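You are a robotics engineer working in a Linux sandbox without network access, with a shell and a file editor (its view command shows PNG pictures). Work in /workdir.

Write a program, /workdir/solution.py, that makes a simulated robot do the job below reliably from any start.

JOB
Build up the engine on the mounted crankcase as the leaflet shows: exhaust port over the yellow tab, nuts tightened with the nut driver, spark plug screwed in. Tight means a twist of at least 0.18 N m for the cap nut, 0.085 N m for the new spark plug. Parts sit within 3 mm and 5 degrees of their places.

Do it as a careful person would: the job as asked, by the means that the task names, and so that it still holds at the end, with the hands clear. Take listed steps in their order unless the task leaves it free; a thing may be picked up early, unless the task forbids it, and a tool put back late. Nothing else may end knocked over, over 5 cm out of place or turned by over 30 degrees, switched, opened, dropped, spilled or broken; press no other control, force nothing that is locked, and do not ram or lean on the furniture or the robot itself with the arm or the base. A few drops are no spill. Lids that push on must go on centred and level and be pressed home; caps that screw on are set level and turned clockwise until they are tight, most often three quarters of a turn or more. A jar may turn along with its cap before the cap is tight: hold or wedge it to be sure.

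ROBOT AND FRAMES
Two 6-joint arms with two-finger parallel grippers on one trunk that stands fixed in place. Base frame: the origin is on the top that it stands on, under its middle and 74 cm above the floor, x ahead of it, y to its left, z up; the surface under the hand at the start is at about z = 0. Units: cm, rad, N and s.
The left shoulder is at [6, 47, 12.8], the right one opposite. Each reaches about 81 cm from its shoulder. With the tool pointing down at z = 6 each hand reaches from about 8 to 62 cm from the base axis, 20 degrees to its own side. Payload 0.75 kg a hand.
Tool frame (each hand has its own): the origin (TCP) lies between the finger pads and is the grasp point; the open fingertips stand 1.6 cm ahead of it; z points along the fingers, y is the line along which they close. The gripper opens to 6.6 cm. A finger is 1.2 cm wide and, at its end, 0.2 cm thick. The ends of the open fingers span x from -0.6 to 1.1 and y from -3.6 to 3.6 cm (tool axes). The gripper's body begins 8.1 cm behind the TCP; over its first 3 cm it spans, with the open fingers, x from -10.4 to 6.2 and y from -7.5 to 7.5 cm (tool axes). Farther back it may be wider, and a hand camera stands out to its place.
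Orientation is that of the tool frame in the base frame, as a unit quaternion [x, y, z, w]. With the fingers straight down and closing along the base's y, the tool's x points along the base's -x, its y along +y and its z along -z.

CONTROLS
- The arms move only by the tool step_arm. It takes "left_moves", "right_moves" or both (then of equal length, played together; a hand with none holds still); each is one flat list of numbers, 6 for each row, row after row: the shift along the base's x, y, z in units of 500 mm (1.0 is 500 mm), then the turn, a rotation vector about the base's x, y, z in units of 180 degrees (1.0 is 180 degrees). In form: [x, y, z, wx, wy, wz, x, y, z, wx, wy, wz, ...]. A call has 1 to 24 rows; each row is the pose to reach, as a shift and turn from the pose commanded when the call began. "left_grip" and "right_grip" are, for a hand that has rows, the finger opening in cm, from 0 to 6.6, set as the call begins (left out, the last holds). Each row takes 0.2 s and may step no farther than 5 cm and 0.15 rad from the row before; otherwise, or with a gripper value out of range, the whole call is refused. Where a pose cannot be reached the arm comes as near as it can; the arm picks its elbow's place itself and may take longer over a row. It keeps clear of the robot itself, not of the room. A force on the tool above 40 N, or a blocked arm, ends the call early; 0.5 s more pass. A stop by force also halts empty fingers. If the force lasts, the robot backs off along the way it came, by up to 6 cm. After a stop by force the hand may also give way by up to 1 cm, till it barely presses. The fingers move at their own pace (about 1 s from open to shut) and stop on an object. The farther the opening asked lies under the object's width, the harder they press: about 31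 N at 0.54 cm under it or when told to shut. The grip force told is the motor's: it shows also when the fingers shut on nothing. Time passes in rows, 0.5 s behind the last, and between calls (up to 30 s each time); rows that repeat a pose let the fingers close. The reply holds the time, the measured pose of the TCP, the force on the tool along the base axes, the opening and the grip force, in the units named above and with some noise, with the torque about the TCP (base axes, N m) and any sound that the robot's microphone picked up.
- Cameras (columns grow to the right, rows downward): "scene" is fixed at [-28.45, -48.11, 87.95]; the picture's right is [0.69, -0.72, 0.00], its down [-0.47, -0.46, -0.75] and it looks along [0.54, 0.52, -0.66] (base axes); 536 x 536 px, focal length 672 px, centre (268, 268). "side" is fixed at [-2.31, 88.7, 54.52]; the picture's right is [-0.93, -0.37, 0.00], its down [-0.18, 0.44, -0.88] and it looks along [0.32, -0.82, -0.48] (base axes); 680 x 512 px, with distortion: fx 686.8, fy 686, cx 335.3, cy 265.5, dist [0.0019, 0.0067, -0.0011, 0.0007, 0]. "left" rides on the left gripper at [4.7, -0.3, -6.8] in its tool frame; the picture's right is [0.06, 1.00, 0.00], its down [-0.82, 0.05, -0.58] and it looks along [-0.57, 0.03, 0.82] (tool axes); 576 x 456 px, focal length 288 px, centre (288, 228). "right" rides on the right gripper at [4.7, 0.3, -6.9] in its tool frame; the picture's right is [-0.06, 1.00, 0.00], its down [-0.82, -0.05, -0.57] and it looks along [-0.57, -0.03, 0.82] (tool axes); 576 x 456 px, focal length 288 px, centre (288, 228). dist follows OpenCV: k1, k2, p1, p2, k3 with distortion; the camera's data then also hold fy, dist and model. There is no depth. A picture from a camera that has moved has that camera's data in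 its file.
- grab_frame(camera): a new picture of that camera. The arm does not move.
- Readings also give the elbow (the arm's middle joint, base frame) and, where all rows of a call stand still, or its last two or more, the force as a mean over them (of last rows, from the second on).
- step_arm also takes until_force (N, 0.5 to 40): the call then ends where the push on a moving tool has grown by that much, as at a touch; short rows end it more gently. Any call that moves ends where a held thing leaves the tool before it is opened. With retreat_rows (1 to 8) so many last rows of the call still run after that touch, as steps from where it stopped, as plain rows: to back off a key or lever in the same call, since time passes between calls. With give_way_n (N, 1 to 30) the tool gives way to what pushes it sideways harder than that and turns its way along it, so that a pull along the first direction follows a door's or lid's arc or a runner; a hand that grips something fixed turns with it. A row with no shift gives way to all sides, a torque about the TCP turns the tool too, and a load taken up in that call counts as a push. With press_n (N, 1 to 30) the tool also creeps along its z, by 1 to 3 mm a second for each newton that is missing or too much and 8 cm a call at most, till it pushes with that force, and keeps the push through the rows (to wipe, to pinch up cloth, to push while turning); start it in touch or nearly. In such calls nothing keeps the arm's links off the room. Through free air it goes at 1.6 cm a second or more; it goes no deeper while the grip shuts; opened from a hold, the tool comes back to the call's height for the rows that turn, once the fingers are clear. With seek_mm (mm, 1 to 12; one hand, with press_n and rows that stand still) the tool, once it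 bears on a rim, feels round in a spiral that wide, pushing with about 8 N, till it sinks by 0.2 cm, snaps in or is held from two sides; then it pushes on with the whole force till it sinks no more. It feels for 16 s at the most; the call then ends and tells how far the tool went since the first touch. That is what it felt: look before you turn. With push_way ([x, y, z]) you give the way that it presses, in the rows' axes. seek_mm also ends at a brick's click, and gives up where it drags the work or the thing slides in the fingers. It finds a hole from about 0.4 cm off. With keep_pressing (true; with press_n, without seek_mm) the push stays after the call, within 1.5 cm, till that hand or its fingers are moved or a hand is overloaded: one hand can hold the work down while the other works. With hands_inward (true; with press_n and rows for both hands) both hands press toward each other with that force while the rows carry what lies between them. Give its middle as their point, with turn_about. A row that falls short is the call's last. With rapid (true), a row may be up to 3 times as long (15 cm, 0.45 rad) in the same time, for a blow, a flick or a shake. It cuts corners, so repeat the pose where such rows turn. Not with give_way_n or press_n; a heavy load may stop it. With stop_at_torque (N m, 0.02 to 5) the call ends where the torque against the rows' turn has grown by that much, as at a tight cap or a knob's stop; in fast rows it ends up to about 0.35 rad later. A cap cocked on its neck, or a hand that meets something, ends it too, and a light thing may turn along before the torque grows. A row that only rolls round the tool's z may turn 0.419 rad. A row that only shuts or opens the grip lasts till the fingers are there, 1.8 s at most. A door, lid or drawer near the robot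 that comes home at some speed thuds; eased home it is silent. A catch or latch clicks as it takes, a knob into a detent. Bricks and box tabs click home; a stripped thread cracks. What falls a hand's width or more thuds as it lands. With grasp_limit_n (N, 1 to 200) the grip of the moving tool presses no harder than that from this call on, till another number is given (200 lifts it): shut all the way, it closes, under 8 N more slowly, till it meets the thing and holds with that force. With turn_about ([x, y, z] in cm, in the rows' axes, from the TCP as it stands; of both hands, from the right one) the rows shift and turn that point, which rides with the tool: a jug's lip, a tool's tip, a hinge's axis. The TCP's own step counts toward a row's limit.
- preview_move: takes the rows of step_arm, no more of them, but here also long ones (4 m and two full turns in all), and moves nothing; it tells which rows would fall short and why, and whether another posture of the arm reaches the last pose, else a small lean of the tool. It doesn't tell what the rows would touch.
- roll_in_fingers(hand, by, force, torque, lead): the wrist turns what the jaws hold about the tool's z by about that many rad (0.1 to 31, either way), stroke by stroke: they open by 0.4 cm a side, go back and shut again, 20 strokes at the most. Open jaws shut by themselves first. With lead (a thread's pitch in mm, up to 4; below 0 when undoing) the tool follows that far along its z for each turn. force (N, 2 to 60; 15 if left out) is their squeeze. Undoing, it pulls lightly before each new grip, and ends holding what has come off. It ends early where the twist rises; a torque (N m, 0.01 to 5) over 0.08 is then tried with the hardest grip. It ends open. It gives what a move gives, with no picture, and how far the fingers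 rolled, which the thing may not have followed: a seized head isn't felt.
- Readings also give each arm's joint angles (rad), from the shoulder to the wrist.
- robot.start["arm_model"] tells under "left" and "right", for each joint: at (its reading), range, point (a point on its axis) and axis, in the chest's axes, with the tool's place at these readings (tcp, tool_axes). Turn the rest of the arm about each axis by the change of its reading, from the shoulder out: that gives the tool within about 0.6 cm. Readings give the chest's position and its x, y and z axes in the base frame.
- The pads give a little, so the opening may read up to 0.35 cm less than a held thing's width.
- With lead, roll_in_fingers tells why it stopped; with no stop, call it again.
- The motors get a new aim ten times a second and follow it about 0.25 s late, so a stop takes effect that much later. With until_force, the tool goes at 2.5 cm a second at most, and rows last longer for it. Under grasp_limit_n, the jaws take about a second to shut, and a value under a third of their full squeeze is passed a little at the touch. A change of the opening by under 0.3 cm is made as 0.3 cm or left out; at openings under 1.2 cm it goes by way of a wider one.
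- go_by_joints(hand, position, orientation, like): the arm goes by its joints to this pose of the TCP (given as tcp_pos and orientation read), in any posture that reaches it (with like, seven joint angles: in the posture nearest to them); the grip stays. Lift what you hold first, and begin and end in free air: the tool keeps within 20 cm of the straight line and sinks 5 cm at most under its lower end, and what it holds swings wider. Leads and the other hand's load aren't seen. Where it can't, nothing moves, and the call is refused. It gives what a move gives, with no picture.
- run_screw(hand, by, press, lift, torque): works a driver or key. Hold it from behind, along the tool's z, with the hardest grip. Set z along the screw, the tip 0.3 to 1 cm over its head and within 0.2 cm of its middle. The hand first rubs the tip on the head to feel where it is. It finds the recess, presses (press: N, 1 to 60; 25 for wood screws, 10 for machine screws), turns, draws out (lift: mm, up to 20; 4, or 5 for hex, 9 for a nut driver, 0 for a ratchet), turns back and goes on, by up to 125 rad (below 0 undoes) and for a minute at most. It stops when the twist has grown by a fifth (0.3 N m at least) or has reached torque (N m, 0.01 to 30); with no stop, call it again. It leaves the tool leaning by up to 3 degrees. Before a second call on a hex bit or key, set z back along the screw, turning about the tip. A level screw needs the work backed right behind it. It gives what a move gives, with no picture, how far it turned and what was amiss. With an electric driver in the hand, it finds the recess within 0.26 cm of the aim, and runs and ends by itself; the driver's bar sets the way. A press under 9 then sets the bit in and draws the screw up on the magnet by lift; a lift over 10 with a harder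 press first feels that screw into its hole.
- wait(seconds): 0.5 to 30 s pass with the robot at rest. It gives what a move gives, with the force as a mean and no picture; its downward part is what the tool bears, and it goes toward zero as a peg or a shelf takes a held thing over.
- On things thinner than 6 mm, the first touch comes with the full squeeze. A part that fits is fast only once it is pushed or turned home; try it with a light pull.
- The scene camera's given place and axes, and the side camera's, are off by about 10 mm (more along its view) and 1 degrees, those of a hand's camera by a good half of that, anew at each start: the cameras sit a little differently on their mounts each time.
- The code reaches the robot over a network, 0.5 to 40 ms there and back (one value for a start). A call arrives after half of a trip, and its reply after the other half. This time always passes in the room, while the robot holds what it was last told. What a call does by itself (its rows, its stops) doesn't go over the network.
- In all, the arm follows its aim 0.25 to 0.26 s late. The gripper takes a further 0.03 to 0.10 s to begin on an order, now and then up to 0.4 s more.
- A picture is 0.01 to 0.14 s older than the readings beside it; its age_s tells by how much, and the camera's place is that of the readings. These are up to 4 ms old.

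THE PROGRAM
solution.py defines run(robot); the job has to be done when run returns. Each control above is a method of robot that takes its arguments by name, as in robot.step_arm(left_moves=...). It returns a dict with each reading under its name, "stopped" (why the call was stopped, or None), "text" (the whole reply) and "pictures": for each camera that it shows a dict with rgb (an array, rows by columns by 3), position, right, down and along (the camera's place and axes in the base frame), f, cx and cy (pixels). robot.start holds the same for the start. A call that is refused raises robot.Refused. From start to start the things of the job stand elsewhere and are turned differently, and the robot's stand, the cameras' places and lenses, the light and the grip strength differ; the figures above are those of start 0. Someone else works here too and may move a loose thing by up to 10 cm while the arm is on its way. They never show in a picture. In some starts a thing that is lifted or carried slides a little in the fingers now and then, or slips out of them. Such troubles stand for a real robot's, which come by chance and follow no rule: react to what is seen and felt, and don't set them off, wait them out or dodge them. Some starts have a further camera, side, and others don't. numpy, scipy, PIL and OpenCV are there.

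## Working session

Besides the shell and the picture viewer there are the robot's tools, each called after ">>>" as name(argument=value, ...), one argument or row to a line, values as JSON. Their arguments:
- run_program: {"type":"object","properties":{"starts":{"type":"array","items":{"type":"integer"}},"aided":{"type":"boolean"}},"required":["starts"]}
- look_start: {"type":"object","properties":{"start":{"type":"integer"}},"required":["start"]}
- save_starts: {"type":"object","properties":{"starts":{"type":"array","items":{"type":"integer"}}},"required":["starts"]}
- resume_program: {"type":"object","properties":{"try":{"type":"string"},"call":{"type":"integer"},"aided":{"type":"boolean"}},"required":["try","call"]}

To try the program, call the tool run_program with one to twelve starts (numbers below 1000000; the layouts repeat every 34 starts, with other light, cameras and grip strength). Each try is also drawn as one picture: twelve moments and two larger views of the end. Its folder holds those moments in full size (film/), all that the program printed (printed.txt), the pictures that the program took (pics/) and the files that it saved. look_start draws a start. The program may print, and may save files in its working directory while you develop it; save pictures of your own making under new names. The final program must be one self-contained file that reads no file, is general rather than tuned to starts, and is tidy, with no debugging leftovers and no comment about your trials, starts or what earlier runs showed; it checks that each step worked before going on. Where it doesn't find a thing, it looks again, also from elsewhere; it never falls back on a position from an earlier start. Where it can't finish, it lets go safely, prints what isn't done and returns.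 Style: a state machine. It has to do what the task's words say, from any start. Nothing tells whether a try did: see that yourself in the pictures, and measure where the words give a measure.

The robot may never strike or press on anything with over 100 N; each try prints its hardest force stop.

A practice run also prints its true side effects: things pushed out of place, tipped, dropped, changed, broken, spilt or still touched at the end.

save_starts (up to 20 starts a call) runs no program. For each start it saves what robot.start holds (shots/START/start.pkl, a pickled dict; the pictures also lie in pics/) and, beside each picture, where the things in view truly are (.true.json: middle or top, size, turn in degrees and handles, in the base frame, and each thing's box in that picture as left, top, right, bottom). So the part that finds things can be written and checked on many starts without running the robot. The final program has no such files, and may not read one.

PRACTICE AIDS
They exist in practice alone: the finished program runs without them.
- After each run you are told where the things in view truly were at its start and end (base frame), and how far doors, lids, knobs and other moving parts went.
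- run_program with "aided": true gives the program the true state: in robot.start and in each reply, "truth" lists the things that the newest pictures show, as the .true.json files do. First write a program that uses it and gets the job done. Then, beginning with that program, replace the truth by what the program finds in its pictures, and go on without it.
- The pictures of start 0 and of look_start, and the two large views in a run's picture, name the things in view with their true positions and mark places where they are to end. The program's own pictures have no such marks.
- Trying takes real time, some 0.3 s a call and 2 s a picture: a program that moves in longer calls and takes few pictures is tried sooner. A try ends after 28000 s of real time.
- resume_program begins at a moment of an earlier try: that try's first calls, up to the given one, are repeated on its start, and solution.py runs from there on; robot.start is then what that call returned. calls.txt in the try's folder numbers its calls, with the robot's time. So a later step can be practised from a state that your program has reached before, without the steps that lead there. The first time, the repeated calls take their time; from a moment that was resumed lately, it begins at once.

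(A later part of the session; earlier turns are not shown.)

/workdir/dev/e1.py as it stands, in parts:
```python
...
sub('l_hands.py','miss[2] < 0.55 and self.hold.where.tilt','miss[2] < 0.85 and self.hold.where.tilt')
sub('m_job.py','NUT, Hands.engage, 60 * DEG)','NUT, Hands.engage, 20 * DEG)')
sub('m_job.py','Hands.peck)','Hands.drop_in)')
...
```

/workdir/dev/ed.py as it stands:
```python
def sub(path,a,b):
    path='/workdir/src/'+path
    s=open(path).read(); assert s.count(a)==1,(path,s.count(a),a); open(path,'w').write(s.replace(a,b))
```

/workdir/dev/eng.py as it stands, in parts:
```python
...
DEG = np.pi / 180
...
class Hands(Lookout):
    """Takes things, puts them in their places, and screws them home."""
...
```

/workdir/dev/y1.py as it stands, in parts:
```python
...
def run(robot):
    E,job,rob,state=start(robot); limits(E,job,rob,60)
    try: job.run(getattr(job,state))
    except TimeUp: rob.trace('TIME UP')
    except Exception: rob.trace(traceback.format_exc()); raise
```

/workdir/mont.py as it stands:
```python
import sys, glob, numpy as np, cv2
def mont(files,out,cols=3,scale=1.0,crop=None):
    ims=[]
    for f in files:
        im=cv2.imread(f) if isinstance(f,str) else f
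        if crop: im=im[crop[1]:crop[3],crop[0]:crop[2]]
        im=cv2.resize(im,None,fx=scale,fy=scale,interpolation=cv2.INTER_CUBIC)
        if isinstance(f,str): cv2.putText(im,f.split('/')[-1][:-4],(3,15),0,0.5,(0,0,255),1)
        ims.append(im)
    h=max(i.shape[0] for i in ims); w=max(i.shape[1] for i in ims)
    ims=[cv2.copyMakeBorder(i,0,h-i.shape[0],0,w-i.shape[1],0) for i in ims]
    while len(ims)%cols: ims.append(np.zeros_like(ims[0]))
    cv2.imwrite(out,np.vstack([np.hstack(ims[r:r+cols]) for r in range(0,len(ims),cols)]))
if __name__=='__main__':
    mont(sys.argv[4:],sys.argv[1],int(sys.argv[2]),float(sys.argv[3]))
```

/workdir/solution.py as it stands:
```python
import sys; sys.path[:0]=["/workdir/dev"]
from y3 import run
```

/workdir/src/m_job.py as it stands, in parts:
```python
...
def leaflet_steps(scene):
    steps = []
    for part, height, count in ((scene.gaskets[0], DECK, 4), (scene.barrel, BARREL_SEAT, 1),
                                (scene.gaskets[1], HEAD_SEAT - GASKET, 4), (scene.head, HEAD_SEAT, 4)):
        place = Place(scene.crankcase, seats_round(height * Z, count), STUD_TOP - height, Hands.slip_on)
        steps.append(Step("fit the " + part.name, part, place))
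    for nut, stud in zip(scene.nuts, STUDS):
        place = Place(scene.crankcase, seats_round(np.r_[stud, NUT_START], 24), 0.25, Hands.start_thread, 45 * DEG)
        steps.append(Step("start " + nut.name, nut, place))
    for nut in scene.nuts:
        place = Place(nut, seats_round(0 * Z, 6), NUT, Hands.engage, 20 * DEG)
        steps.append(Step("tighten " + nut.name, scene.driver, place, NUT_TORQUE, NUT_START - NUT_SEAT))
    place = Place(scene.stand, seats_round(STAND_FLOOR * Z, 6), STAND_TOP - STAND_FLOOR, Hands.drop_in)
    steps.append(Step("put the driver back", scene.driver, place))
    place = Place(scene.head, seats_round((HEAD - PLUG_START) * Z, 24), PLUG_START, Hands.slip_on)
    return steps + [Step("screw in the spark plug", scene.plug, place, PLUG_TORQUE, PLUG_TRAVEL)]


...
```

```bash
cd /workdir/dev; python3 - <<'EOF'
from ed import sub
sub('m_job.py','NUT, Hands.engage, 20 * DEG)','NUT, Hands.engage)')
EOF
python3 ../build.py; cat v3.py | head -20; cat v1.py 2>/dev/null | head -30; (timeout 560 python3 fake.py 0 9 > /tmp/f1.txt 2>&1 &  timeout 560 python3 fake.py 9 17 > /tmp/f2.txt 2>&1; wait); cat /tmp/f1.txt /tmp/f2.txt
```

```text
from data import *
def build_scene(run):
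    n=int(run.split('t')[-1]); old=U(open(f'scene_{run}.pkl','rb')).load(); sc=Scene()
    for a,b in zip(sc.things,old.things): a.pose=b.pose
    job=load(run,'close' if run in RUNS[:15] else 'survey')
    for th,L in getattr(job,'close',{}).items():
        if th.name!='cap nut' or not L: continue
        nut=min(sc.nuts,key=lambda n:norm(n.pose.p-th.pose.p)); lead=nut.pose.p; r=nut.rests; nut.rests=[r[round(th.truth['tilt']/90)]]
        f=sc.locate(nut,Chart(L,lead[:2]-2.2,lead[:2]+2.2,.05),2); nut.rests=r
        if f: nut.pose=f.pose
    return sc,job.arms
def show(name,sc,arms,th,pl,lift):
    t0=time.time(); P=Planner(sc,arms,th); p=P.transfer(th.pose,pl,lift); tag=''
    if not p: p=P.relay(th.pose,pl,lift); tag='RELAY '
    if not p: return f'{name} NONE {time.time()-t0:.0f}s'
    a=th.pose@p.grasp.tool; b=p.seat@p.grasp.tool; ang=lambda t:np.sign(t.R[2,0]+1e-3)*np.arccos(-t.R[2,2])/DEG
    return f'{name} {tag}{p.arm.side[0]} {p.cost:.1f} {ang(a):.0f}>{ang(b):.0f} g{p.grasp.cost:.1f} {time.time()-t0:.0f}s'
if __name__=='__main__':
  for run in RUNS[int(sys.argv[1]):int(sys.argv[2])]:
    sc,arms=build_scene(run); out=[]; c=sc.crankcase
from data import *
job=load('016_start2'); arms=job.arms
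for a in arms: a.calibration=np.zeros(17)
def rng(arm,p,pitch,margin=.06):
    yaws=np.arange(0,720,5)*DEG; Q=np.array([arm.joints_for(hand_at(p,y,pitch*DEG)) for y in yaws])
    ok=np.all((Q>JOINT_LOW+margin)&(Q<JOINT_HIGH-margin),1); ok[1:]&=abs(np.diff(Q,axis=0)).max(1)<.3
    best=run=0
    for o in ok:
        run=run+1 if o else 0; best=max(best,run)
    return max(best-1,0)*5
P=(0,15,30,45,60,75,-15,-30,-45)
print('pitch',P)
for z in (24.6,19.6):
  for c in ((32,7),(32,2),(32,-3),(27,2),(27,7),(27,-3),(22,2),(22,-3),(17,7),(32,-8)):
    print(z,c,*[(a.side[0],[min(rng(a,np.r_[c+s,z],p) for s in (STUDS if z>22 else [np.zeros(2)])) for p in P]) for a in arms])
   The engine is built.
016_start2 sim 988 calls 429 cpu 57
   The engine is built.
016_start4 sim 991 calls 428 cpu 62
   The engine is built.
016_start8 sim 923 calls 410 cpu 53
   The engine is built.
016_start11 sim 910 calls 402 cpu 38
   The engine is built.
016_start14 sim 1175 calls 494 cpu 48
   The engine is built.
016_start23 sim 1184 calls 502 cpu 98
   The engine is built.
016_start25 sim 1054 calls 468 cpu 84
   The engine is built.
016_start26 sim 947 calls 428 cpu 66
   The engine is built.
016_start30 sim 970 calls 437 cpu 72
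   The engine is built.
016_start31 sim 944 calls 419 cpu 65
   The engine is built.
016_start32 sim 1027 calls 455 cpu 90
   The engine is built.
011_start1 sim 1152 calls 484 cpu 44
   The engine is built.
011_start10 sim 920 calls 408 cpu 55
   The engine is built.
011_start13 sim 907 calls 405 cpu 58
   The engine is built.
011_start22 sim 939 calls 418 cpu 57
   The engine is built.
010_start0 sim 977 calls 431 cpu 53
```

```bash
cd /workdir; sed -i 's/limits(E,job,rob,60)/limits(E,job,rob,85,7)/' dev/y1.py; printf 'import sys; sys.path[:0]=["/workdir/dev"]\nfrom y1 import run\n' > solution.py; cat solution.py; pgrep -fa fake.py
```

```text
import sys; sys.path[:0]=["/workdir/dev"]
from y1 import run
```

>>> run_program(
  starts=[15,16,17,19,20,21,27,28,29,33,30,24],
  aided=true,
)

```text
start 15: the program ran to its end; ended at 1263 s after 648 calls; force stops 0; side effects: none; picture: runs/020_start15/film.png
truly, at the start (base frame, cm): green base gasket middle [42.5, 27.6, 1.6], turned -79.0 degrees; finned cylinder barrel middle [13.9, 3.5, 2.7], turned 167.0 degrees; copper head gasket middle [44.3, 18.1, 1.6], turned -79.0 degrees; cylinder head middle [18.7, 20.6, 1.3], turned 15.0 degrees; cap nut middle [46.2, -25.9, 0.7], turned -47.0 degrees; cap nut middle [39.9, 3.3, 0.7], turned 92.0 degrees; cap nut middle [23.4, -21.9, 0.7], turned 9.0 degrees; cap nut middle [23.2, -11.8, 0.7], turned 49.0 degrees; new spark plug middle [43.9, -9.6, 1.0], turned 0.0 degrees; peg board middle [36.0, -35.0, 1.0], turned -90.0 degrees; gasket rest middle [43.4, 22.8, 0.8], turned -79.0 degrees; engine leaflet middle [65.6, -8.5, 13.3], turned -95.0 degrees; nut driver stand middle [30.1, -53.7, 2.0], turned -104.0 degrees
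truly, at the end (base frame, cm): green base gasket middle [31.9, -8.0, 9.9], turned -90.0 degrees; finned cylinder barrel middle [31.4, -8.0, 12.6], turned -90.0 degrees; copper head gasket middle [32.1, -8.0, 15.4], turned -180.0 degrees; cylinder head middle [32.0, -8.0, 16.8], turned -91.0 degrees; cap nut middle [29.9, -10.1, 17.4], turned 68.0 degrees; cap nut middle [34.2, -5.8, 17.4], turned 145.0 degrees; cap nut middle [29.9, -5.8, 17.4], turned -161.0 degrees; cap nut middle [34.2, -10.1, 17.4], turned 49.0 degrees; new spark plug middle [32.0, -8.0, 19.8], turned 60.0 degrees; teal nut driver middle [30.2, -53.6, 8.5], turned 17.0 degrees; nut driver stand middle [30.1, -53.7, 2.0], turned -104.0 degrees; peg board middle [36.0, -35.0, 1.0], turned -90.0 degrees; gasket rest middle [43.4, 22.9, 0.8], turned -79.0 degrees
Done: fit the base gasket.
Done: fit the barrel.
Done: fit the head gasket.
Done: fit the head.
Done: start cap nut 1.
Done: start cap nut 2.
Done: start cap nut 3.
Done: start cap nut 4.
Done: tighten cap nut 1.
Done: tighten cap nut 2.
Done: tighten cap nut 3.
Done: tighten cap nut 4.
Done: put the driver back.
Done: screw in the spark plug.
The engine is built.

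start 16: the program ran to its end; ended at 1346 s after 698 calls; force stops 0; side effects: none; picture: runs/020_start16/film.png
truly, at the start (base frame, cm): green base gasket middle [32.1, 22.2, 1.6], turned -95.0 degrees; finned cylinder barrel middle [11.1, -8.0, 2.7], turned -85.0 degrees; copper head gasket middle [31.2, 12.7, 1.6], turned -95.0 degrees; cylinder head middle [14.1, 31.3, 1.3], turned 13.0 degrees; cap nut middle [14.1, -29.3, 0.7], turned -46.0 degrees; cap nut middle [31.5, 4.3, 0.7], turned 52.0 degrees; cap nut middle [34.1, -8.1, 0.7], turned 124.0 degrees; cap nut middle [17.8, -37.1, 0.7], turned 129.0 degrees; new spark plug middle [34.8, -19.6, 1.0], turned -28.0 degrees; peg board middle [26.0, -30.0, 1.0], turned -90.0 degrees; gasket rest middle [31.6, 17.4, 0.8], turned -95.0 degrees; teal nut driver middle [38.0, -43.6, 8.5], turned -63.0 degrees; engine leaflet middle [54.6, 2.8, 13.3], turned -96.0 degrees; nut driver stand middle [38.0, -43.6, 2.0], turned -63.0 degrees
truly, at the end (base frame, cm): green base gasket middle [22.1, -3.0, 9.9], turned -90.0 degrees; finned cylinder barrel middle [21.5, -3.0, 12.6], turned -90.0 degrees; copper head gasket middle [22.0, -3.0, 15.4], turned 0.0 degrees; cylinder head middle [22.0, -3.0, 16.8], turned -91.0 degrees; cap nut middle [24.2, -5.2, 17.4], turned 53.0 degrees; cap nut middle [24.2, -0.8, 17.4], turned 66.0 degrees; cap nut middle [19.8, -5.2, 17.4], turned -49.0 degrees; cap nut middle [19.8, -0.8, 17.4], turned -33.0 degrees; new spark plug middle [22.0, -3.0, 19.8], turned 131.0 degrees; teal nut driver middle [38.1, -43.5, 8.5], turned 56.0 degrees; nut driver stand middle [38.0, -43.6, 2.0], turned -63.0 degrees; peg board middle [26.0, -30.0, 1.0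], turned -90.0 degrees
Done: fit the base gasket.
Done: fit the barrel.
Done: fit the head gasket.
Done: fit the head.
Done: start cap nut 1.
Done: start cap nut 2.
Done: start cap nut 3.
Done: start cap nut 4.
Done: tighten cap nut 1.
Done: tighten cap nut 2.
Done: tighten cap nut 3.
Done: tighten cap nut 4.
Done: put the driver back.
Done: screw in the spark plug.
The engine is built.

start 17: the program ran to its end; ended at 1527 s after 777 calls; force stops 0; side effects: none; picture: runs/020_start17/film.png
truly, at the start (base frame, cm): green base gasket middle [47.1, 28.6, 1.6], turned -107.0 degrees; finned cylinder barrel middle [20.2, 0.5, 2.7], turned -14.0 degrees; copper head gasket middle [44.4, 19.4, 1.6], turned -107.0 degrees; cylinder head middle [31.1, 21.6, 1.3], turned 175.0 degrees; cap nut middle [40.3, -20.6, 0.7], turned -16.0 degrees; cap nut middle [23.7, -22.9, 0.7], turned -7.0 degrees; cap nut middle [19.9, -8.7, 0.7], turned 56.0 degrees; cap nut middle [48.7, -23.2, 0.7], turned 103.0 degrees; new spark plug middle [50.5, -15.0, 1.0], turned -177.0 degrees; peg board middle [36.0, -35.0, 1.0], turned -90.0 degrees; gasket rest middle [45.8, 24.0, 0.8], turned -107.0 degrees; teal nut driver middle [27.0, -52.3, 8.5], turned -63.0 degrees; engine leaflet middle [65.5, -10.5, 13.3], turned -89.0 degrees; nut driver stand middle [27.0, -52.3, 2.0], turned -63.0 degrees
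truly, at the end (base frame, cm): green base gasket middle [32.0, -8.0, 9.9], turned -90.0 degrees; finned cylinder barrel middle [31.5, -8.0, 12.6], turned -90.0 degrees; copper head gasket middle [32.0, -8.0, 15.4], turned -90.0 degrees; cylinder head middle [32.1, -8.0, 16.8], turned 0.0 degrees; cap nut middle [34.2, -5.8, 17.4], turned -19.0 degrees; cap nut middle [29.8, -5.8, 17.4], turned -26.0 degrees; cap nut middle [34.2, -10.2, 17.4], turned -162.0 degrees; cap nut middle [29.8, -10.2, 17.4], turned -170.0 degrees; new spark plug middle [32.1, -8.0, 19.8], turned 123.0 degrees; teal nut driver middle [27.0, -52.4, 8.5], turned -3.0 degrees; nut driver stand middle [26.9, -52.3, 2.0], turned -63.0 degrees; peg board middle [36.0, -35.0, 1.0], turned -90.0 degrees; gasket rest middle [45.8, 24.0, 0.8], turned -107.0 degrees
Trouble: the nut driver is not to be seen.
Done: fit the base gasket.
Done: fit the barrel.
Done: fit the head gasket.
Done: fit the head.
Done: start cap nut 1.
Done: start cap nut 2.
Done: start cap nut 3.
Done: start cap nut 4.
Done: tighten cap nut 1.
Done: tighten cap nut 2.
Done: tighten cap nut 3.
Done: tighten cap nut 4.
Done: put the driver back.
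Done: screw in the spark plug.
The engine is built.

start 19: the program ran to its end; ended at 1743 s after 857 calls; force stops 1, the hardest at 40 N; side effects: none; picture: runs/020_start19/film.png
truly, at the start (base frame, cm): green base gasket middle [40.8, 23.4, 1.6], turned -94.0 degrees; finned cylinder barrel middle [30.3, 13.4, 2.7], turned -17.0 degrees; copper head gasket middle [40.1, 13.8, 1.6], turned -94.0 degrees; cylinder head middle [26.0, 27.7, 1.3], turned -17.0 degrees; cap nut middle [44.9, -41.8, 0.7], turned 162.0 degrees; cap nut middle [46.9, -17.8, 0.7], turned -141.0 degrees; cap nut middle [46.4, -14.6, 0.7], turned -118.0 degrees; cap nut middle [30.1, -14.7, 0.7], turned -89.0 degrees; new spark plug middle [40.7, -15.9, 1.0], turned 54.0 degrees; teal nut driver middle [28.8, -45.8, 8.5], turned -95.0 degrees; peg board middle [41.7, -32.7, 1.0], turned -80.0 degrees; gasket rest middle [40.5, 18.6, 0.8], turned -94.0 degrees; nut driver stand middle [28.8, -45.8, 2.0], turned -95.0 degrees; engine leaflet middle [64.4, -2.6, 13.3], turned -94.0 degrees
truly, at the end (base frame, cm): green base gasket middle [32.0, -3.0, 9.9], turned 180.0 degrees; finned cylinder barrel middle [31.5, -3.0, 12.6], turned -90.0 degrees; copper head gasket middle [32.0, -3.0, 15.4], turned -90.0 degrees; cylinder head middle [32.0, -3.1, 16.8], turned 0.0 degrees; cap nut middle [29.9, -5.1, 17.4], turned -154.0 degrees; cap nut middle [34.2, -0.8, 17.4], turned -4.0 degrees; cap nut middle [29.9, -0.8, 17.4], turned 109.0 degrees; cap nut middle [34.2, -5.1, 17.4], turned -58.0 degrees; new spark plug middle [32.0, -3.1, 19.8], turned 72.0 degrees; teal nut driver middle [28.8, -45.5, 8.5], turned 144.0 degrees; nut driver stand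 middle [28.7, -45.5, 2.0], turned -95.0 degrees; peg board middle [41.7, -32.7, 1.0], turned -80.0 degrees
Done: fit the base gasket.
Done: fit the barrel.
Done: fit the head gasket.
Done: fit the head.
Done: start cap nut 1.
Done: start cap nut 2.
Done: start cap nut 3.
Done: start cap nut 4.
Done: tighten cap nut 1.
Done: tighten cap nut 2.
Done: tighten cap nut 3.
Done: tighten cap nut 4.
Trouble: the nut driver does not go into its place.
Done: put the driver back.
Done: screw in the spark plug.
The engine is built.

start 20: the program ran to its end; ended at 1363 s after 719 calls; force stops 0; side effects: none; picture: runs/020_start20/film.png
truly, at the start (base frame, cm): green base gasket middle [35.6, 44.6, 1.6], turned -102.0 degrees; finned cylinder barrel middle [30.1, 19.6, 2.7], turned 179.0 degrees; copper head gasket middle [33.5, 35.2, 1.6], turned -102.0 degrees; cylinder head middle [20.7, 20.0, 1.3], turned -105.0 degrees; cap nut middle [18.6, -10.5, 0.7], turned 101.0 degrees; cap nut middle [16.8, 2.8, 0.7], turned 53.0 degrees; cap nut middle [40.2, -18.4, 0.7], turned -180.0 degrees; cap nut middle [29.3, -25.2, 2.3], turned -29.0 degrees; new spark plug middle [23.8, -7.7, 1.0], turned 132.0 degrees; teal nut driver middle [34.1, -38.3, 8.5], turned -77.0 degrees; gasket rest middle [34.5, 39.9, 0.8], turned -102.0 degrees; nut driver stand middle [34.1, -38.3, 2.0], turned -77.0 degrees; peg board middle [31.8, -22.3, 1.0], turned -115.0 degrees; engine leaflet middle [58.9, 3.0, 13.3], turned -83.0 degrees
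truly, at the end (base frame, cm): green base gasket middle [27.0, 7.0, 9.9], turned 90.0 degrees; finned cylinder barrel middle [26.4, 7.0, 12.6], turned -90.0 degrees; copper head gasket middle [27.1, 7.1, 15.4], turned 0.0 degrees; cylinder head middle [27.0, 7.0, 16.8], turned -180.0 degrees; cap nut middle [29.2, 4.8, 17.4], turned 63.0 degrees; cap nut middle [24.8, 9.2, 17.4], turned -15.0 degrees; cap nut middle [24.8, 4.8, 17.4], turned 83.0 degrees; cap nut middle [29.2, 9.2, 17.4], turned 76.0 degrees; new spark plug middle [27.0, 7.0, 19.8], turned 68.0 degrees; teal nut driver middle [34.0, -38.3, 8.5], turned -18.0 degrees; nut driver stand middle [33.9, -38.3, 2.0], turned -77.0 degrees; gasket rest middle [34.5, 39.9, 0.8], turned -102.0 degrees; peg board middle [31.8, -22.3, 1.0], turned -115.0 degrees
Done: fit the base gasket.
Done: fit the barrel.
Done: fit the head gasket.
Done: fit the head.
Done: start cap nut 1.
Done: start cap nut 2.
Done: start cap nut 3.
Done: start cap nut 4.
Done: tighten cap nut 1.
Done: tighten cap nut 2.
Done: tighten cap nut 3.
Done: tighten cap nut 4.
Done: put the driver back.
Done: screw in the spark plug.
The engine is built.

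start 21: the program ran to its end; ended at 1625 s after 806 calls; force stops 0; side effects: none; picture: runs/020_start21/film.png
truly, at the start (base frame, cm): green base gasket middle [22.1, 22.8, 1.6], turned -54.0 degrees; finned cylinder barrel middle [12.4, -1.4, 2.7], turned 72.0 degrees; copper head gasket middle [27.7, 15.1, 1.6], turned -54.0 degrees; cylinder head middle [3.3, 30.7, 1.3], turned -98.0 degrees; cap nut middle [39.6, -2.6, 0.7], turned 31.0 degrees; cap nut middle [33.8, -29.5, 2.3], turned 179.0 degrees; cap nut middle [35.4, 0.1, 0.7], turned 52.0 degrees; cap nut middle [16.9, -19.9, 0.7], turned 62.0 degrees; new spark plug middle [17.1, -10.0, 1.0], turned 177.0 degrees; gasket rest middle [24.9, 19.0, 0.8], turned -54.0 degrees; peg board middle [30.3, -28.0, 1.0], turned -94.0 degrees; engine leaflet middle [56.9, 4.9, 13.3], turned -92.0 degrees; teal nut driver middle [34.5, -44.4, 8.5], turned -74.0 degrees
truly, at the end (base frame, cm): green base gasket middle [22.0, 2.0, 9.9], turned 180.0 degrees; finned cylinder barrel middle [21.5, 2.0, 12.6], turned -90.0 degrees; copper head gasket middle [22.1, 2.0, 15.4], turned 180.0 degrees; cylinder head middle [22.0, 1.9, 16.8], turned -180.0 degrees; cap nut middle [19.8, -0.2, 17.4], turned -84.0 degrees; cap nut middle [19.8, 4.2, 17.4], turned 138.0 degrees; cap nut middle [24.2, 4.2, 17.4], turned 70.0 degrees; cap nut middle [24.2, -0.2, 17.4], turned -144.0 degrees; new spark plug middle [22.0, 1.9, 19.8], turned 39.0 degrees; teal nut driver middle [34.4, -44.3, 8.5], turned 164.0 degrees; nut driver stand middle [34.4, -44.3, 2.0], turned -74.0 degrees; peg board middle [30.3, -28.0, 1.0], turned -94.0 degrees; gasket rest middle [24.9, 19.0, 0.8], turned -54.0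 degrees
Done: fit the base gasket.
Trouble: the left arm was stopped on its way.
Trouble: the left hand was stopped on its way up.
Done: fit the barrel.
Done: fit the head gasket.
Done: fit the head.
Done: start cap nut 1.
Done: start cap nut 2.
Done: start cap nut 3.
Done: start cap nut 4.
Done: tighten cap nut 1.
Done: tighten cap nut 2.
Done: tighten cap nut 3.
Done: tighten cap nut 4.
Done: put the driver back.
Done: screw in the spark plug.
The engine is built.

start 27: the program ran to its end; ended at 1463 s after 714 calls; force stops 0; side effects: none; picture: runs/020_start27/film.png
truly, at the start (base frame, cm): green base gasket middle [25.6, 30.9, 1.6], turned -85.0 degrees; finned cylinder barrel middle [40.8, 16.1, 2.7], turned 5.0 degrees; copper head gasket middle [26.4, 21.3, 1.6], turned -85.0 degrees; cylinder head middle [2.3, 20.6, 1.3], turned 42.0 degrees; cap nut middle [33.8, 11.3, 0.7], turned 12.0 degrees; cap nut middle [19.5, -30.0, 0.7], turned 53.0 degrees; cap nut middle [37.1, -18.0, 0.7], turned 166.0 degrees; cap nut middle [19.0, -26.6, 0.7], turned -73.0 degrees; new spark plug middle [37.4, -9.3, 1.0], turned 34.0 degrees; teal nut driver middle [21.7, -40.8, 8.5], turned -111.0 degrees; nut driver stand middle [21.7, -40.8, 2.0], turned -97.0 degrees; gasket rest middle [26.0, 26.1, 0.8], turned -85.0 degrees; peg board middle [34.8, -27.1, 1.0], turned -98.0 degrees; engine leaflet middle [57.3, 5.7, 13.3], turned -91.0 degrees
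truly, at the end (base frame, cm): green base gasket middle [22.0, 2.0, 9.9], turned 180.0 degrees; finned cylinder barrel middle [21.4, 2.0, 12.6], turned -91.0 degrees; copper head gasket middle [22.0, 1.9, 15.4], turned 90.0 degrees; cylinder head middle [22.0, 2.0, 16.8], turned 180.0 degrees; cap nut middle [24.2, 4.2, 17.4], turned 35.0 degrees; cap nut middle [24.2, -0.2, 17.4], turned 36.0 degrees; cap nut middle [19.8, -0.2, 17.4], turned -157.0 degrees; cap nut middle [19.8, 4.2, 17.4], turned 34.0 degrees; new spark plug middle [22.0, 2.0, 19.8], turned 144.0 degrees; teal nut driver middle [21.4, -41.0, 8.5], turned 22.0 degrees; nut driver stand middle [21.5, -41.0, 2.0], turned -97.0 degrees; peg board middle [34.8, -27.2, 1.0], turned -98.0 degrees; gasket rest middle [26.0, 26.1, 0.8], turned -85.0 degrees
Done: fit the base gasket.
Done: fit the barrel.
Done: fit the head gasket.
Done: fit the head.
Done: start cap nut 1.
Trouble: the cap nut 2 can't be put in its place as it is held.
Done: start cap nut 2.
Done: start cap nut 3.
Done: start cap nut 4.
Done: tighten cap nut 1.
Done: tighten cap nut 2.
Done: tighten cap nut 3.
Done: tighten cap nut 4.
Done: put the driver back.
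Done: screw in the spark plug.
The engine is built.

start 28: the program ran to its end; ended at 1476 s after 761 calls; force stops 0; side effects: none; picture: runs/020_start28/film.png
truly, at the start (base frame, cm): green base gasket middle [33.0, 19.1, 1.6], turned -64.0 degrees; finned cylinder barrel middle [17.1, 29.0, 2.7], turned 68.0 degrees; copper head gasket middle [37.2, 10.5, 1.6], turned -64.0 degrees; cylinder head middle [10.4, 3.0, 1.3], turned 130.0 degrees; cap nut middle [30.4, -15.9, 0.7], turned 141.0 degrees; cap nut middle [14.9, -9.4, 0.7], turned -147.0 degrees; cap nut middle [31.3, -25.1, 0.7], turned -66.0 degrees; cap nut middle [39.7, -30.8, 0.7], turned 17.0 degrees; new spark plug middle [39.1, -20.3, 1.0], turned -171.0 degrees; peg board middle [24.8, -20.8, 1.0], turned -85.0 degrees; gasket rest middle [35.1, 14.8, 0.8], turned -64.0 degrees; teal nut driver middle [41.7, -45.3, 8.5], turned -72.0 degrees; engine leaflet middle [54.1, 8.2, 13.3], turned -90.0 degrees; nut driver stand middle [41.7, -45.3, 2.0], turned -72.0 degrees
truly, at the end (base frame, cm): green base gasket middle [27.0, -3.0, 9.9], turned -89.0 degrees; finned cylinder barrel middle [26.5, -3.0, 12.6], turned -90.0 degrees; copper head gasket middle [27.0, -2.9, 15.4], turned -90.0 degrees; cylinder head middle [27.0, -3.1, 16.8], turned -90.0 degrees; cap nut middle [29.2, -0.8, 17.4], turned 83.0 degrees; cap nut middle [29.2, -5.1, 17.4], turned -28.0 degrees; cap nut middle [24.9, -0.8, 17.4], turned -90.0 degrees; cap nut middle [24.9, -5.1, 17.4], turned 126.0 degrees; new spark plug middle [27.0, -3.1, 19.8], turned -166.0 degrees; teal nut driver middle [41.6, -45.1, 8.5], turned -13.0 degrees; nut driver stand middle [41.5, -45.2, 2.0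], turned -73.0 degrees; peg board middle [24.7, -20.8, 1.0], turned -85.0 degrees
Done: fit the base gasket.
Trouble: the barrel is not where it was.
Trouble: the left arm was stopped on its way.
Done: fit the barrel.
Trouble: the left hand was stopped on its way up.
Done: fit the head gasket.
Done: fit the head.
Done: start cap nut 1.
Done: start cap nut 2.
Done: start cap nut 3.
Done: start cap nut 4.
Done: tighten cap nut 1.
Done: tighten cap nut 2.
Done: tighten cap nut 3.
Done: tighten cap nut 4.
Done: put the driver back.
Done: screw in the spark plug.
The engine is built.

start 29: the program ran to its end; ended at 1170 s after 700 calls; force stops 0; side effects: none; picture: runs/020_start29/film.png
truly, at the start (base frame, cm): green base gasket middle [30.6, 36.2, 1.6], turned -59.0 degrees; finned cylinder barrel middle [41.7, 16.6, 2.7], turned -77.0 degrees; copper head gasket middle [35.7, 28.0, 1.6], turned -59.0 degrees; cylinder head middle [16.4, 27.4, 1.3], turned -72.0 degrees; cap nut middle [34.7, -9.1, 0.7], turned 12.0 degrees; cap nut middle [40.7, -11.2, 0.7], turned 158.0 degrees; cap nut middle [44.3, -7.3, 0.7], turned -79.0 degrees; cap nut middle [45.0, 7.1, 0.7], turned -20.0 degrees; new spark plug middle [17.3, -13.5, 1.0], turned -69.0 degrees; gasket rest middle [33.1, 32.1, 0.8], turned -59.0 degrees; peg board middle [31.0, -25.0, 1.0], turned -90.0 degrees; engine leaflet middle [61.6, 6.4, 13.3], turned -92.0 degrees
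truly, at the end (base frame, cm): green base gasket middle [27.1, 2.1, 9.9], turned -180.0 degrees; finned cylinder barrel middle [26.5, 2.0, 12.6], turned -90.0 degrees; copper head gasket middle [27.0, 2.0, 15.4], turned 89.0 degrees; cylinder head middle [27.0, 2.0, 16.8], turned 88.0 degrees; cap nut middle [29.2, -0.2, 18.1], turned -45.0 degrees; cap nut middle [24.9, 4.1, 18.1], turned 90.0 degrees; cap nut middle [29.2, 4.1, 18.1], turned -15.0 degrees; cap nut middle [24.9, -0.2, 18.2], turned 74.0 degrees; new spark plug middle [27.0, 2.0, 19.8], turned -137.0 degrees; teal nut driver middle [23.7, -45.5, 8.6], turned -48.0 degrees; nut driver stand middle [23.0, -44.9, 2.0], turned -71.0 degrees; gasket rest middle [33.1, 32.1, 0.8], turned -59.0 degrees; peg board middle [31.0, -25.0, 1.0], turned -90.0 degrees
Done: fit the base gasket.
Done: fit the barrel.
Done: fit the head gasket.
Done: fit the head.
Done: start cap nut 1.
Done: start cap nut 2.
Done: start cap nut 3.
Done: start cap nut 4.
Trouble: the nut driver is nowhere to be seen.
Trouble: the nut driver is nowhere to be seen.
Trouble: the nut driver is nowhere to be seen.
Trouble: the nut driver is nowhere to be seen.
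Trouble: the nut driver is nowhere to be seen.
Trouble: the nut driver is nowhere to be seen.
Trouble: the nut driver is nowhere to be seen.
Done: screw in the spark plug.
The engine is built.

start 33: the program ran to its end; ended at 1481 s after 731 calls; force stops 0; side effects: none; picture: runs/020_start33/film.png
truly, at the start (base frame, cm): green base gasket middle [27.6, 36.8, 1.6], turned -99.0 degrees; finned cylinder barrel middle [32.0, 7.3, 2.7], turned 83.0 degrees; copper head gasket middle [26.1, 27.3, 1.6], turned -99.0 degrees; cylinder head middle [15.7, 17.4, 1.3], turned -145.0 degrees; cap nut middle [35.5, -28.8, 2.3], turned -20.0 degrees; cap nut middle [19.4, -31.0, 0.7], turned 162.0 degrees; cap nut middle [43.7, -26.7, 0.7], turned -78.0 degrees; cap nut middle [33.9, -10.0, 0.7], turned -137.0 degrees; new spark plug middle [21.6, -23.8, 1.0], turned -47.0 degrees; teal nut driver middle [43.4, -36.1, 8.5], turned -102.0 degrees; peg board middle [32.1, -31.1, 1.0], turned -94.0 degrees; nut driver stand middle [43.4, -36.1, 2.0], turned -102.0 degrees; engine leaflet middle [56.7, 2.1, 13.3], turned -105.0 degrees; gasket rest middle [26.8, 32.1, 0.8], turned -99.0 degrees
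truly, at the end (base frame, cm): green base gasket middle [26.9, -3.1, 9.9], turned -90.0 degrees; finned cylinder barrel middle [26.4, -3.0, 12.6], turned -90.0 degrees; copper head gasket middle [27.1, -3.0, 15.4], turned 0.0 degrees; cylinder head middle [27.0, -3.0, 16.8], turned 91.0 degrees; cap nut middle [29.2, -0.8, 17.4], turned 154.0 degrees; cap nut middle [24.8, -5.2, 17.4], turned -154.0 degrees; cap nut middle [24.8, -0.8, 17.4], turned -86.0 degrees; cap nut middle [29.2, -5.2, 17.4], turned 76.0 degrees; new spark plug middle [27.0, -3.0, 19.8], turned -134.0 degrees; teal nut driver middle [43.4, -36.2, 8.5], turned 168.0 degrees; nut driver stand middle [43.4, -36.2, 2.0], turned -101.0 degrees; peg board middle [32.1, -31.1, 1.0], turned -94.0 degrees; gasket rest middle [26.8, 32.1, 0.8], turned -99.0 degrees
Done: fit the base gasket.
Done: fit the barrel.
Done: fit the head gasket.
Done: fit the head.
Done: start cap nut 1.
Done: start cap nut 2.
Done: start cap nut 3.
Done: start cap nut 4.
Done: tighten cap nut 1.
Done: tighten cap nut 2.
Done: tighten cap nut 3.
Done: tighten cap nut 4.
Done: put the driver back.
Done: screw in the spark plug.
The engine is built.

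start 30: the program ran to its end; ended at 1350 s after 696 calls; force stops 0; side effects: none; picture: runs/020_start30/film.png
truly, at the start (base frame, cm): green base gasket middle [33.3, 29.6, 1.6], turned -103.0 degrees; finned cylinder barrel middle [16.9, 10.5, 2.7], turned 150.0 degrees; copper head gasket middle [31.1, 20.3, 1.6], turned -103.0 degrees; cylinder head middle [3.3, 20.8, 1.3], turned -165.0 degrees; cap nut middle [18.3, -39.1, 0.7], turned 36.0 degrees; cap nut middle [36.3, -43.9, 0.7], turned -118.0 degrees; cap nut middle [20.2, -22.2, 0.7], turned -90.0 degrees; cap nut middle [35.0, -5.2, 0.7], turned 98.0 degrees; new spark plug middle [7.6, -16.3, 1.0], turned 146.0 degrees; peg board middle [32.6, -38.0, 1.0], turned -114.0 degrees; gasket rest middle [32.2, 24.9, 0.8], turned -103.0 degrees; engine leaflet middle [55.9, -6.4, 13.3], turned -86.0 degrees; teal nut driver middle [28.5, -55.6, 8.5], turned -99.0 degrees
truly, at the end (base frame, cm): green base gasket middle [22.0, -8.0, 9.9], turned -90.0 degrees; finned cylinder barrel middle [21.5, -8.0, 12.6], turned -90.0 degrees; copper head gasket middle [22.0, -8.1, 15.4], turned -90.0 degrees; cylinder head middle [22.0, -7.9, 16.8], turned 90.0 degrees; cap nut middle [24.2, -10.2, 17.4], turned 154.0 degrees; cap nut middle [19.8, -10.2, 17.4], turned -38.0 degrees; cap nut middle [24.2, -5.8, 17.4], turned -99.0 degrees; cap nut middle [19.8, -5.8, 17.4], turned 154.0 degrees; new spark plug middle [22.0, -7.9, 19.8], turned 142.0 degrees; teal nut driver middle [28.4, -55.6, 8.5], turned 141.0 degrees; nut driver stand middle [28.4, -55.7, 2.0], turned -99.0 degrees; peg board middle [32.5, -37.9, 1.0], turned -114.0 degrees; gasket rest middle [32.2, 24.9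, 0.8], turned -103.0 degrees
Done: fit the base gasket.
Done: fit the barrel.
Done: fit the head gasket.
Done: fit the head.
Done: start cap nut 1.
Done: start cap nut 2.
Done: start cap nut 3.
Done: start cap nut 4.
Done: tighten cap nut 1.
Done: tighten cap nut 2.
Done: tighten cap nut 3.
Done: tighten cap nut 4.
Done: put the driver back.
Done: screw in the spark plug.
The engine is built.

start 24: the program ran to its end; ended at 311 s after 179 calls; force stops 0; side effects: none; picture: runs/020_start24/film.png
truly, at the start (base frame, cm): green base gasket middle [41.3, 37.1, 1.6], turned -71.0 degrees; finned cylinder barrel middle [43.3, 13.8, 2.7], turned 128.0 degrees; copper head gasket middle [44.3, 28.0, 1.6], turned -71.0 degrees; cylinder head middle [8.7, 25.8, 1.3], turned 59.0 degrees; cap nut middle [31.3, -35.0, 0.7], turned 1.0 degrees; cap nut middle [41.8, -1.0, 0.7], turned -165.0 degrees; cap nut middle [38.1, -13.8, 0.7], turned -179.0 degrees; cap nut middle [23.4, -17.0, 0.7], turned 8.0 degrees; new spark plug middle [42.0, -8.4, 1.0], turned 69.0 degrees; peg board middle [36.0, -25.0, 1.0], turned -90.0 degrees; gasket rest middle [42.8, 32.5, 0.8], turned -71.0 degrees; teal nut driver middle [37.3, -42.7, 8.5], turned -117.0 degrees; engine leaflet middle [65.9, -2.5, 13.3], turned -88.0 degrees
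truly, at the end (base frame, cm): green base gasket middle [32.1, 2.1, 9.9], turned 0.0 degrees; finned cylinder barrel middle [31.5, 2.0, 12.7], turned -90.0 degrees; copper head gasket middle [44.9, 22.1, 0.5], turned -51.0 degrees; cylinder head middle [8.7, 25.8, 1.3], turned 59.0 degrees; cap nut middle [31.3, -35.0, 0.7], turned 1.0 degrees; cap nut middle [41.8, -1.0, 0.7], turned -165.0 degrees; cap nut middle [38.1, -13.8, 0.7], turned -179.0 degrees; cap nut middle [23.4, -17.0, 0.7], turned 8.0 degrees; new spark plug middle [42.0, -8.4, 1.0], turned 69.0 degrees; teal nut driver middle [37.3, -42.7, 8.5], turned -117.0 degrees; nut driver stand middle [37.3, -42.7, 2.0], turned -117.0 degrees; gasket rest middle [42.8, 32.5, 0.8], turned -71.0 degrees; peg board middle [36.0, -25.0, 1.0], turned -90.0 degrees
Done: fit the base gasket.
Done: fit the barrel.
Trouble: the left arm was stopped on its way.
Trouble: no hand can take the head gasket as it lies.
Trouble: no hand can take the head gasket as it lies.
Trouble: no hand can take the head gasket as it lies.
Not done: fit the head gasket; fit the head; start cap nut 1; start cap nut 2; start cap nut 3; start cap nut 4; tighten cap nut 1; tighten cap nut 2; tighten cap nut 3; tighten cap nut 4; put the driver back; screw in the spark plug.
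```

```bash
cd /workdir; cat dev/lg.sh; cat dev/rv.py; grep -n "located\|TROUBLE\|confirm nut driver\|moved" runs/020_start29/log.txt | head -60
```

```text
#!/bin/bash
# lg.sh RUN START FROM TO
awk -v a=$3 -v b=$4 '{n=substr($1,2)+0; if(n>=a&&n<=b) print}' /workdir/runs/$1_start$2/log.txt | grep -v "${5:- miss \| back \[}" | cut -c1-${W:-180}
"""views and jobs of finished runs, under the current code"""
import sys,pickle,types,time,json,glob,re,os
sys.path[:0]=['/workdir','/workdir/dev']
import numpy as np, cv2, build
from mont import mont
np.set_printoptions(suppress=True,linewidth=220,precision=2)
E=types.ModuleType('eng'); sys.modules['eng']=E; open('/workdir/dev/eng.py','w').write(build.source()); exec(compile(build.source(),'/workdir/dev/eng.py','exec'),E.__dict__); E.trace=lambda *a:None
globals().update({k:v for k,v in E.__dict__.items() if not k.startswith('__')})
class U(pickle.Unpickler):
    def find_class(s,m,n):
        if m=='eng' and n in('Grip','Step','Grasp','Plan'): return type('G',(tuple,),{'__new__':lambda c,*a:tuple.__new__(c,a)})
        if m=='eng' and not hasattr(E,n): return type('B',(),{})
        return super().find_class(m,n)
def snap(run,k):
    job,n,state=U(open(f'/workdir/runs/{run}/snap_{k}.pkl','rb')).load()
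    old=job.scene; fresh=E.Scene()
    for a,b in zip(old.things,fresh.things): b.pose=a.pose
    job.scene=job.hands.scene=fresh; job.n=n
    return job
def grabs(run): return [int(l.split()[0]) for l in open(f'/workdir/runs/{run}/calls.txt') if 'grab_frame' in l]
def pic(run,n):
    f=sorted((f for f in glob.glob(f'/workdir/runs/{run}/pics/*.png') if '/000_' not in f),key=lambda f:int(f.split('/')[-1].split('_')[0]))[grabs(run).index(n)]; side=f.split('_')[-1][:-4]
    p=json.load(open(f[:-4]+'.json')); p['rgb']=cv2.imread(f)[...,::-1]; return side,p
def view(job,run,n,width=6.6):
    side,p=pic(run,n); arm=job.hands.arms[side=='right']; arm.width=width
    return E.View(arm,p)
def log(run):
    for l in open(f'/workdir/runs/{run}/log.txt'):
        m=re.match(r'\[(\d+) (\d+)s\] (.*)',l)
        if m: yield int(m[1]),m[3]
def nums(s): return [float(x) for x in re.findall(r'-?\d+\.?\d*(?:e-?\d+)?',s)]
def draw(view,shape,pose,size=300,half=None,reach=2,dots=True):
    pts,n,off,con=match_outline(view,shape,pose,reach)
    uv=view.project(pts); c=(uv.min(0)+uv.max(0))/2 if len(uv) else view.project(pose.p)
    half=half or ((uv.max(0)-uv.min(0)).max()*.6 if len(uv) else 50); scale=size/2/half
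    M=np.array([[scale,0,scale*(half-c[0])],[0,scale,scale*(half-c[1])]])
    im=cv2.warpAffine(view.rgb[...,::-1],M,(size,size),flags=cv2.INTER_CUBIC)
    for p,o,k in zip(uv@M[:,:2].T+M[:,2],off,con):
        if dots: cv2.circle(im,tuple(int(x) for x in np.round(p*8)),8,(0,255,0) if abs(o)<1.2 and k>10 else (0,0,255),-1,cv2.LINE_AA,3)
    return im
def moves(run):
    f=open(f'/workdir/runs/{run}/moves.pkl','rb'); out=[]
    while True:
        try: out.append(pickle.load(f))
        except EOFError: return out
4:[46 69s] located crankcase 1.177 0.79
5:[46 69s] located peg board 1.227 0.928
6:[46 69s] located gasket rest 1.167 0.897
7:[46 69s] located driver stand 1.134 0.848
8:[46 69s] located leaflet 1.072 0.776
9:[46 69s] located base gasket 1.334 0.957
10:[46 69s] located head gasket 1.319 0.94
11:[46 69s] located barrel 1.207 0.998
12:[46 69s] located head 0.923 0.941
13:[46 69s] located nut driver 0.736 0.356
29:[46 69s] located spark plug 1.157 0.769
30:[46 69s] located spark plug 0.324 0.32
118:[114 235s] located barrel 0.939 0.989
244:[211 365s] located cap nut 1 0.475 0.544
285:[243 415s] located cap nut 2 0.501 0.566
332:[285 470s] located cap nut 3 0.527 0.593
373:[321 521s] located cap nut 4 0.521 0.585
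417:[352 562s] confirm nut driver 0.346 143.971 tint 1.0 [-0.2   0.57  0.12] [ 2.32  0.52 -8.31]
435:[389 621s] located peg board 1.204 0.904
436:[389 621s] located gasket rest 1.165 0.906
437:[389 621s] located driver stand 1.126 0.842
438:[389 621s] located nut driver 0.706 0.325
442:[392 634s] confirm nut driver 0.333 138.249 tint 1.0 [-0.01  0.51  0.08] [ 2.34  0.2  -6.62]
443:[392 634s] TROUBLE the nut driver is nowhere to be seen
465:[431 693s] located peg board 1.179 0.878
466:[431 693s] located gasket rest 1.168 0.909
467:[431 693s] located driver stand 1.133 0.842
468:[431 693s] located nut driver 0.718 0.336
470:[433 704s] confirm nut driver 0.336 139.764 tint 1.0 [-0.17  0.52  0.12] [ 2.31  0.32 -7.91]
471:[433 704s] TROUBLE the nut driver is nowhere to be seen
493:[472 762s] located peg board 1.204 0.906
494:[472 762s] located gasket rest 1.177 0.912
495:[472 762s] located driver stand 1.128 0.844
496:[472 762s] located nut driver 0.708 0.327
498:[474 774s] confirm nut driver 0.338 140.412 tint 1.0 [-0.54  0.4   0.18] [ 1.86  1.07 -9.33]
499:[474 774s] TROUBLE the nut driver is nowhere to be seen
521:[513 832s] located peg board 1.181 0.884
522:[513 832s] located gasket rest 1.17 0.907
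523:[513 832s] located driver stand 1.128 0.847
524:[513 832s] located nut driver 0.716 0.335
526:[515 845s] confirm nut driver 0.326 135.67 tint 1.0 [-0.13  0.48  0.1 ] [ 2.21  0.19 -8.7 ]
527:[515 845s] TROUBLE the nut driver is nowhere to be seen
549:[554 903s] located peg board 1.166 0.868
550:[554 903s] located gasket rest 1.18 0.915
551:[554 903s] located driver stand 1.131 0.845
552:[554 903s] located nut driver 0.736 0.355
554:[556 913s] confirm nut driver 0.342 126.928 tint 1.0 [-0.46  0.48  0.17] [ 2.23  1.04 -9.59]
555:[556 913s] TROUBLE the nut driver is nowhere to be seen
577:[595 972s] located peg board 1.207 0.904
578:[595 972s] located gasket rest 1.172 0.911
579:[595 972s] located driver stand 1.129 0.844
580:[595 972s] located nut driver 0.735 0.353
582:[597 981s] confirm nut driver 0.347 144.228 tint 1.0 [-0.21  0.57  0.12] [ 2.33  0.39 -8.  ]
583:[597 981s] TROUBLE the nut driver is nowhere to be seen
605:[636 1040s] located peg board 1.21 0.909
606:[636 1040s] located gasket rest 1.176 0.913
607:[636 1040s] located driver stand 1.124 0.84
608:[636 1040s] located nut driver 0.714 0.333
610:[638 1048s] confirm nut driver 0.348 144.713 tint 1.0 [-0.11  0.53  0.1 ] [ 2.4   0.51 -6.93]
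611:[638 1048s] TROUBLE the nut driver is nowhere to be seen
```

```bash
cd /workdir; grep -n "" runs/020_start24/log.txt | tail -75 | cut -c1-260
```

```text
164:[135 245s]    miss [ 0.01  0.03 -0.02] [-0.22 -0.1   0.11]
165:[136 247s] probe [ 0.05 -0.04  1.  ] asked 0.65 [  5.8 -10.    1.7]
166:[137 248s] probe [0.01 0.01 0.54] asked 0.65 [  6.6 -10.5   1.2]
167:[137 248s]    miss [-0.01 -0.01  0.11] [ 0.02 -0.02 -0.03]
168:[138 249s] probe [ 0.05 -0.02  0.03] asked -0.15 [ 2.8 -2.6  6.4]
169:[138 249s]    miss [-0.05  0.02 -0.18] [0.18 0.29 0.05]
170:[138 249s] released [ 0.05 -0.02  0.03]
171:[141 252s]    truth [31.5, 2.0, 12.7] [10.0, 15.4] yaw -90.0 tilt 0 mine [31.93  1.98 12.56]
172:[141 252s] confirm barrel 0.917 214.476 tint 0.533 [ 0.01 -0.01  0.03] [-0.24  0.45  0.03]
173:[141 252s] == decide fit the barrel
174:[141 252s] off seat [ 0.01 -0.01  0.03] [-0.24  0.45  0.03]
175:[141 252s] == advance fit the barrel
176:[141 252s] SNAP 2 call 141 real 710
177:[141 252s] == find fit the head gasket
178:[144 258s]    truth [44.3, 28.0, 1.6] [1.5, 1.7] yaw -71.0 tilt 0 mine [43.98 28.05  1.53]
179:[144 258s] confirm head gasket 0.968 224.598 tint 1.0 [ 0.13 -0.   -0.03] [ 0.18 -0.3   0.15]
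180:[144 258s] == decide fit the head gasket
181:[144 258s] off seat [ 12.2   26.07 -13.83] [-0.01 -0.14 18.69]
182:[144 258s] == take fit the head gasket
183:[144 258s] plan left 0.262 5.9 0.0 tilts 0.391 0.269 True
184:[146 261s]    truth [44.3, 28.0, 1.6] [1.5, 1.7] yaw -71.0 tilt 0 mine [44.12 28.04  1.5 ]
185:[146 261s] confirm head gasket 0.955 221.562 tint 1.0 [-0.05 -0.02  0.04] [-0.18  0.18 -0.03]
186:[148 263s]    miss [ 0.04 -0.02  0.08] [0.04 0.02 0.06]
187:[149 264s]    miss [-0.07  0.01 -0.09] [0.05 0.01 0.07]
188:[150 266s] gripped 5.83 5.9 [-0.05  0.02  0.01]
189:[152 267s]    truth [44.2, 27.9, 3.5] [3.4, 3.6] yaw -72.0 tilt 0 mine [43.98 27.97  3.45]
190:[152 267s] in hand [0.01 0.   0.01] [-0.01 -0.49 -0.02] 0.898 185.865 5.83
191:[152 267s] == put fit the head gasket
192:[152 267s] carry 0.329
193:[154 272s]   > step_arm {} | stopped in row 4 (left hand): the held thing left the tool; the commanded pose is now the measured one | stopped in row 4 (left hand): the held thing left the tool; the commanded pose is now the measured one
194:[154 272s] TROUBLE the left arm was stopped on its way
195:[154 272s] == recover fit the head gasket
196:[155 273s]    anchor [-0.02  0.02  0.02] [ 0.07  0.09 -0.  ]
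197:[156 273s]    anchor [-0.41 -0.05  0.21] [-0.16 -0.39 -0.21]
198:[157 276s] == find fit the head gasket
199:[159 279s]    truth [44.9, 22.1, 0.5] [0.0, 0.9] yaw -51.0 tilt 6 mine [43.16 18.12  0.07]
200:[159 279s] confirm head gasket 0.057 13.301 tint -0.048 [-0.24  0.42  0.  ] [ 0.01  0.   -2.84]
201:[159 279s] == search fit the head gasket
202:[161 281s]    truth [44.9, 22.1, 0.5] [0.0, 0.9] yaw -51.0 tilt 6 mine [43.16 18.12  0.07]
203:[163 284s]    truth [44.9, 22.1, 0.5] [0.0, 0.9] yaw -51.0 tilt 6 mine [43.16 18.12  0.07]
204:[166 292s]    truth [44.9, 22.1, 0.5] [0.0, 0.9] yaw -51.0 tilt 6 mine [43.16 18.12  0.07]
205:[166 292s] located gasket rest 0.918 0.725
206:[166 292s] located head gasket 1.321 0.963
207:[168 296s]    truth [44.9, 22.1, 0.5] [0.0, 0.9] yaw -51.0 tilt 6 mine [44.66 22.17  0.29]
208:[168 296s] confirm head gasket 0.927 215.0 tint 1.0 [-0.01  0.01  0.03] [0.32 0.02 0.24]
209:[168 296s] == decide fit the head gasket
210:[168 296s] off seat [ 12.73  20.21 -15.01] [ 0.2   0.05 39.28]
211:[168 296s] == take fit the head gasket
212:[168 296s] TROUBLE no hand can take the head gasket as it lies
213:[168 296s] == recover fit the head gasket
214:[169 298s]    anchor [ 0.02 -0.01  0.02] [0.12 0.13 0.1 ]
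215:[170 299s]    anchor [0.16 0.08 0.03] [-0.    0.    0.29]
216:[170 299s] == find fit the head gasket
217:[172 300s]    truth [44.9, 22.1, 0.5] [0.0, 0.9] yaw -51.0 tilt 6 mine [44.65 22.18  0.32]
218:[172 300s] confirm head gasket 0.931 216.0 tint 1.0 [ 0.01 -0.    0.02] [0.36 0.05 0.02]
219:[172 300s] == decide fit the head gasket
220:[172 300s] off seat [ 12.74  20.2  -14.98] [ 0.56 -0.03 39.3 ]
221:[172 300s] == take fit the head gasket
222:[172 300s] TROUBLE no hand can take the head gasket as it lies
223:[172 300s] == recover fit the head gasket
224:[173 303s]    anchor [-0.02 -0.    0.03] [-0.12  0.08 -0.09]
225:[174 303s]    anchor [-0.02 -0.03  0.  ] [ 0.   -0.   -0.11]
226:[174 303s] == find fit the head gasket
227:[176 304s]    truth [44.9, 22.1, 0.5] [0.0, 0.9] yaw -51.0 tilt 6 mine [44.65 22.18  0.35]
228:[176 304s] confirm head gasket 0.948 220.0 tint 1.0 [0.01 0.02 0.  ] [ 0.35  0.07 -0.02]
229:[176 304s] == decide fit the head gasket
230:[176 304s] off seat [ 12.75  20.22 -14.98] [ 0.92 -0.08 39.29]
231:[176 304s] == take fit the head gasket
232:[176 304s] TROUBLE no hand can take the head gasket as it lies
233:[176 304s] == recover fit the head gasket
234:[177 307s]    anchor [-0.02  0.04  0.08] [0.03 0.05 0.  ]
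235:[178 307s]    anchor [0.   0.01 0.03] [ 0.  0. -0.]
236:[178 307s] == give_up fit the head gasket
237:[178 307s] == finish fit the head gasket
238:[179 311s] == report fit the head gasket
```

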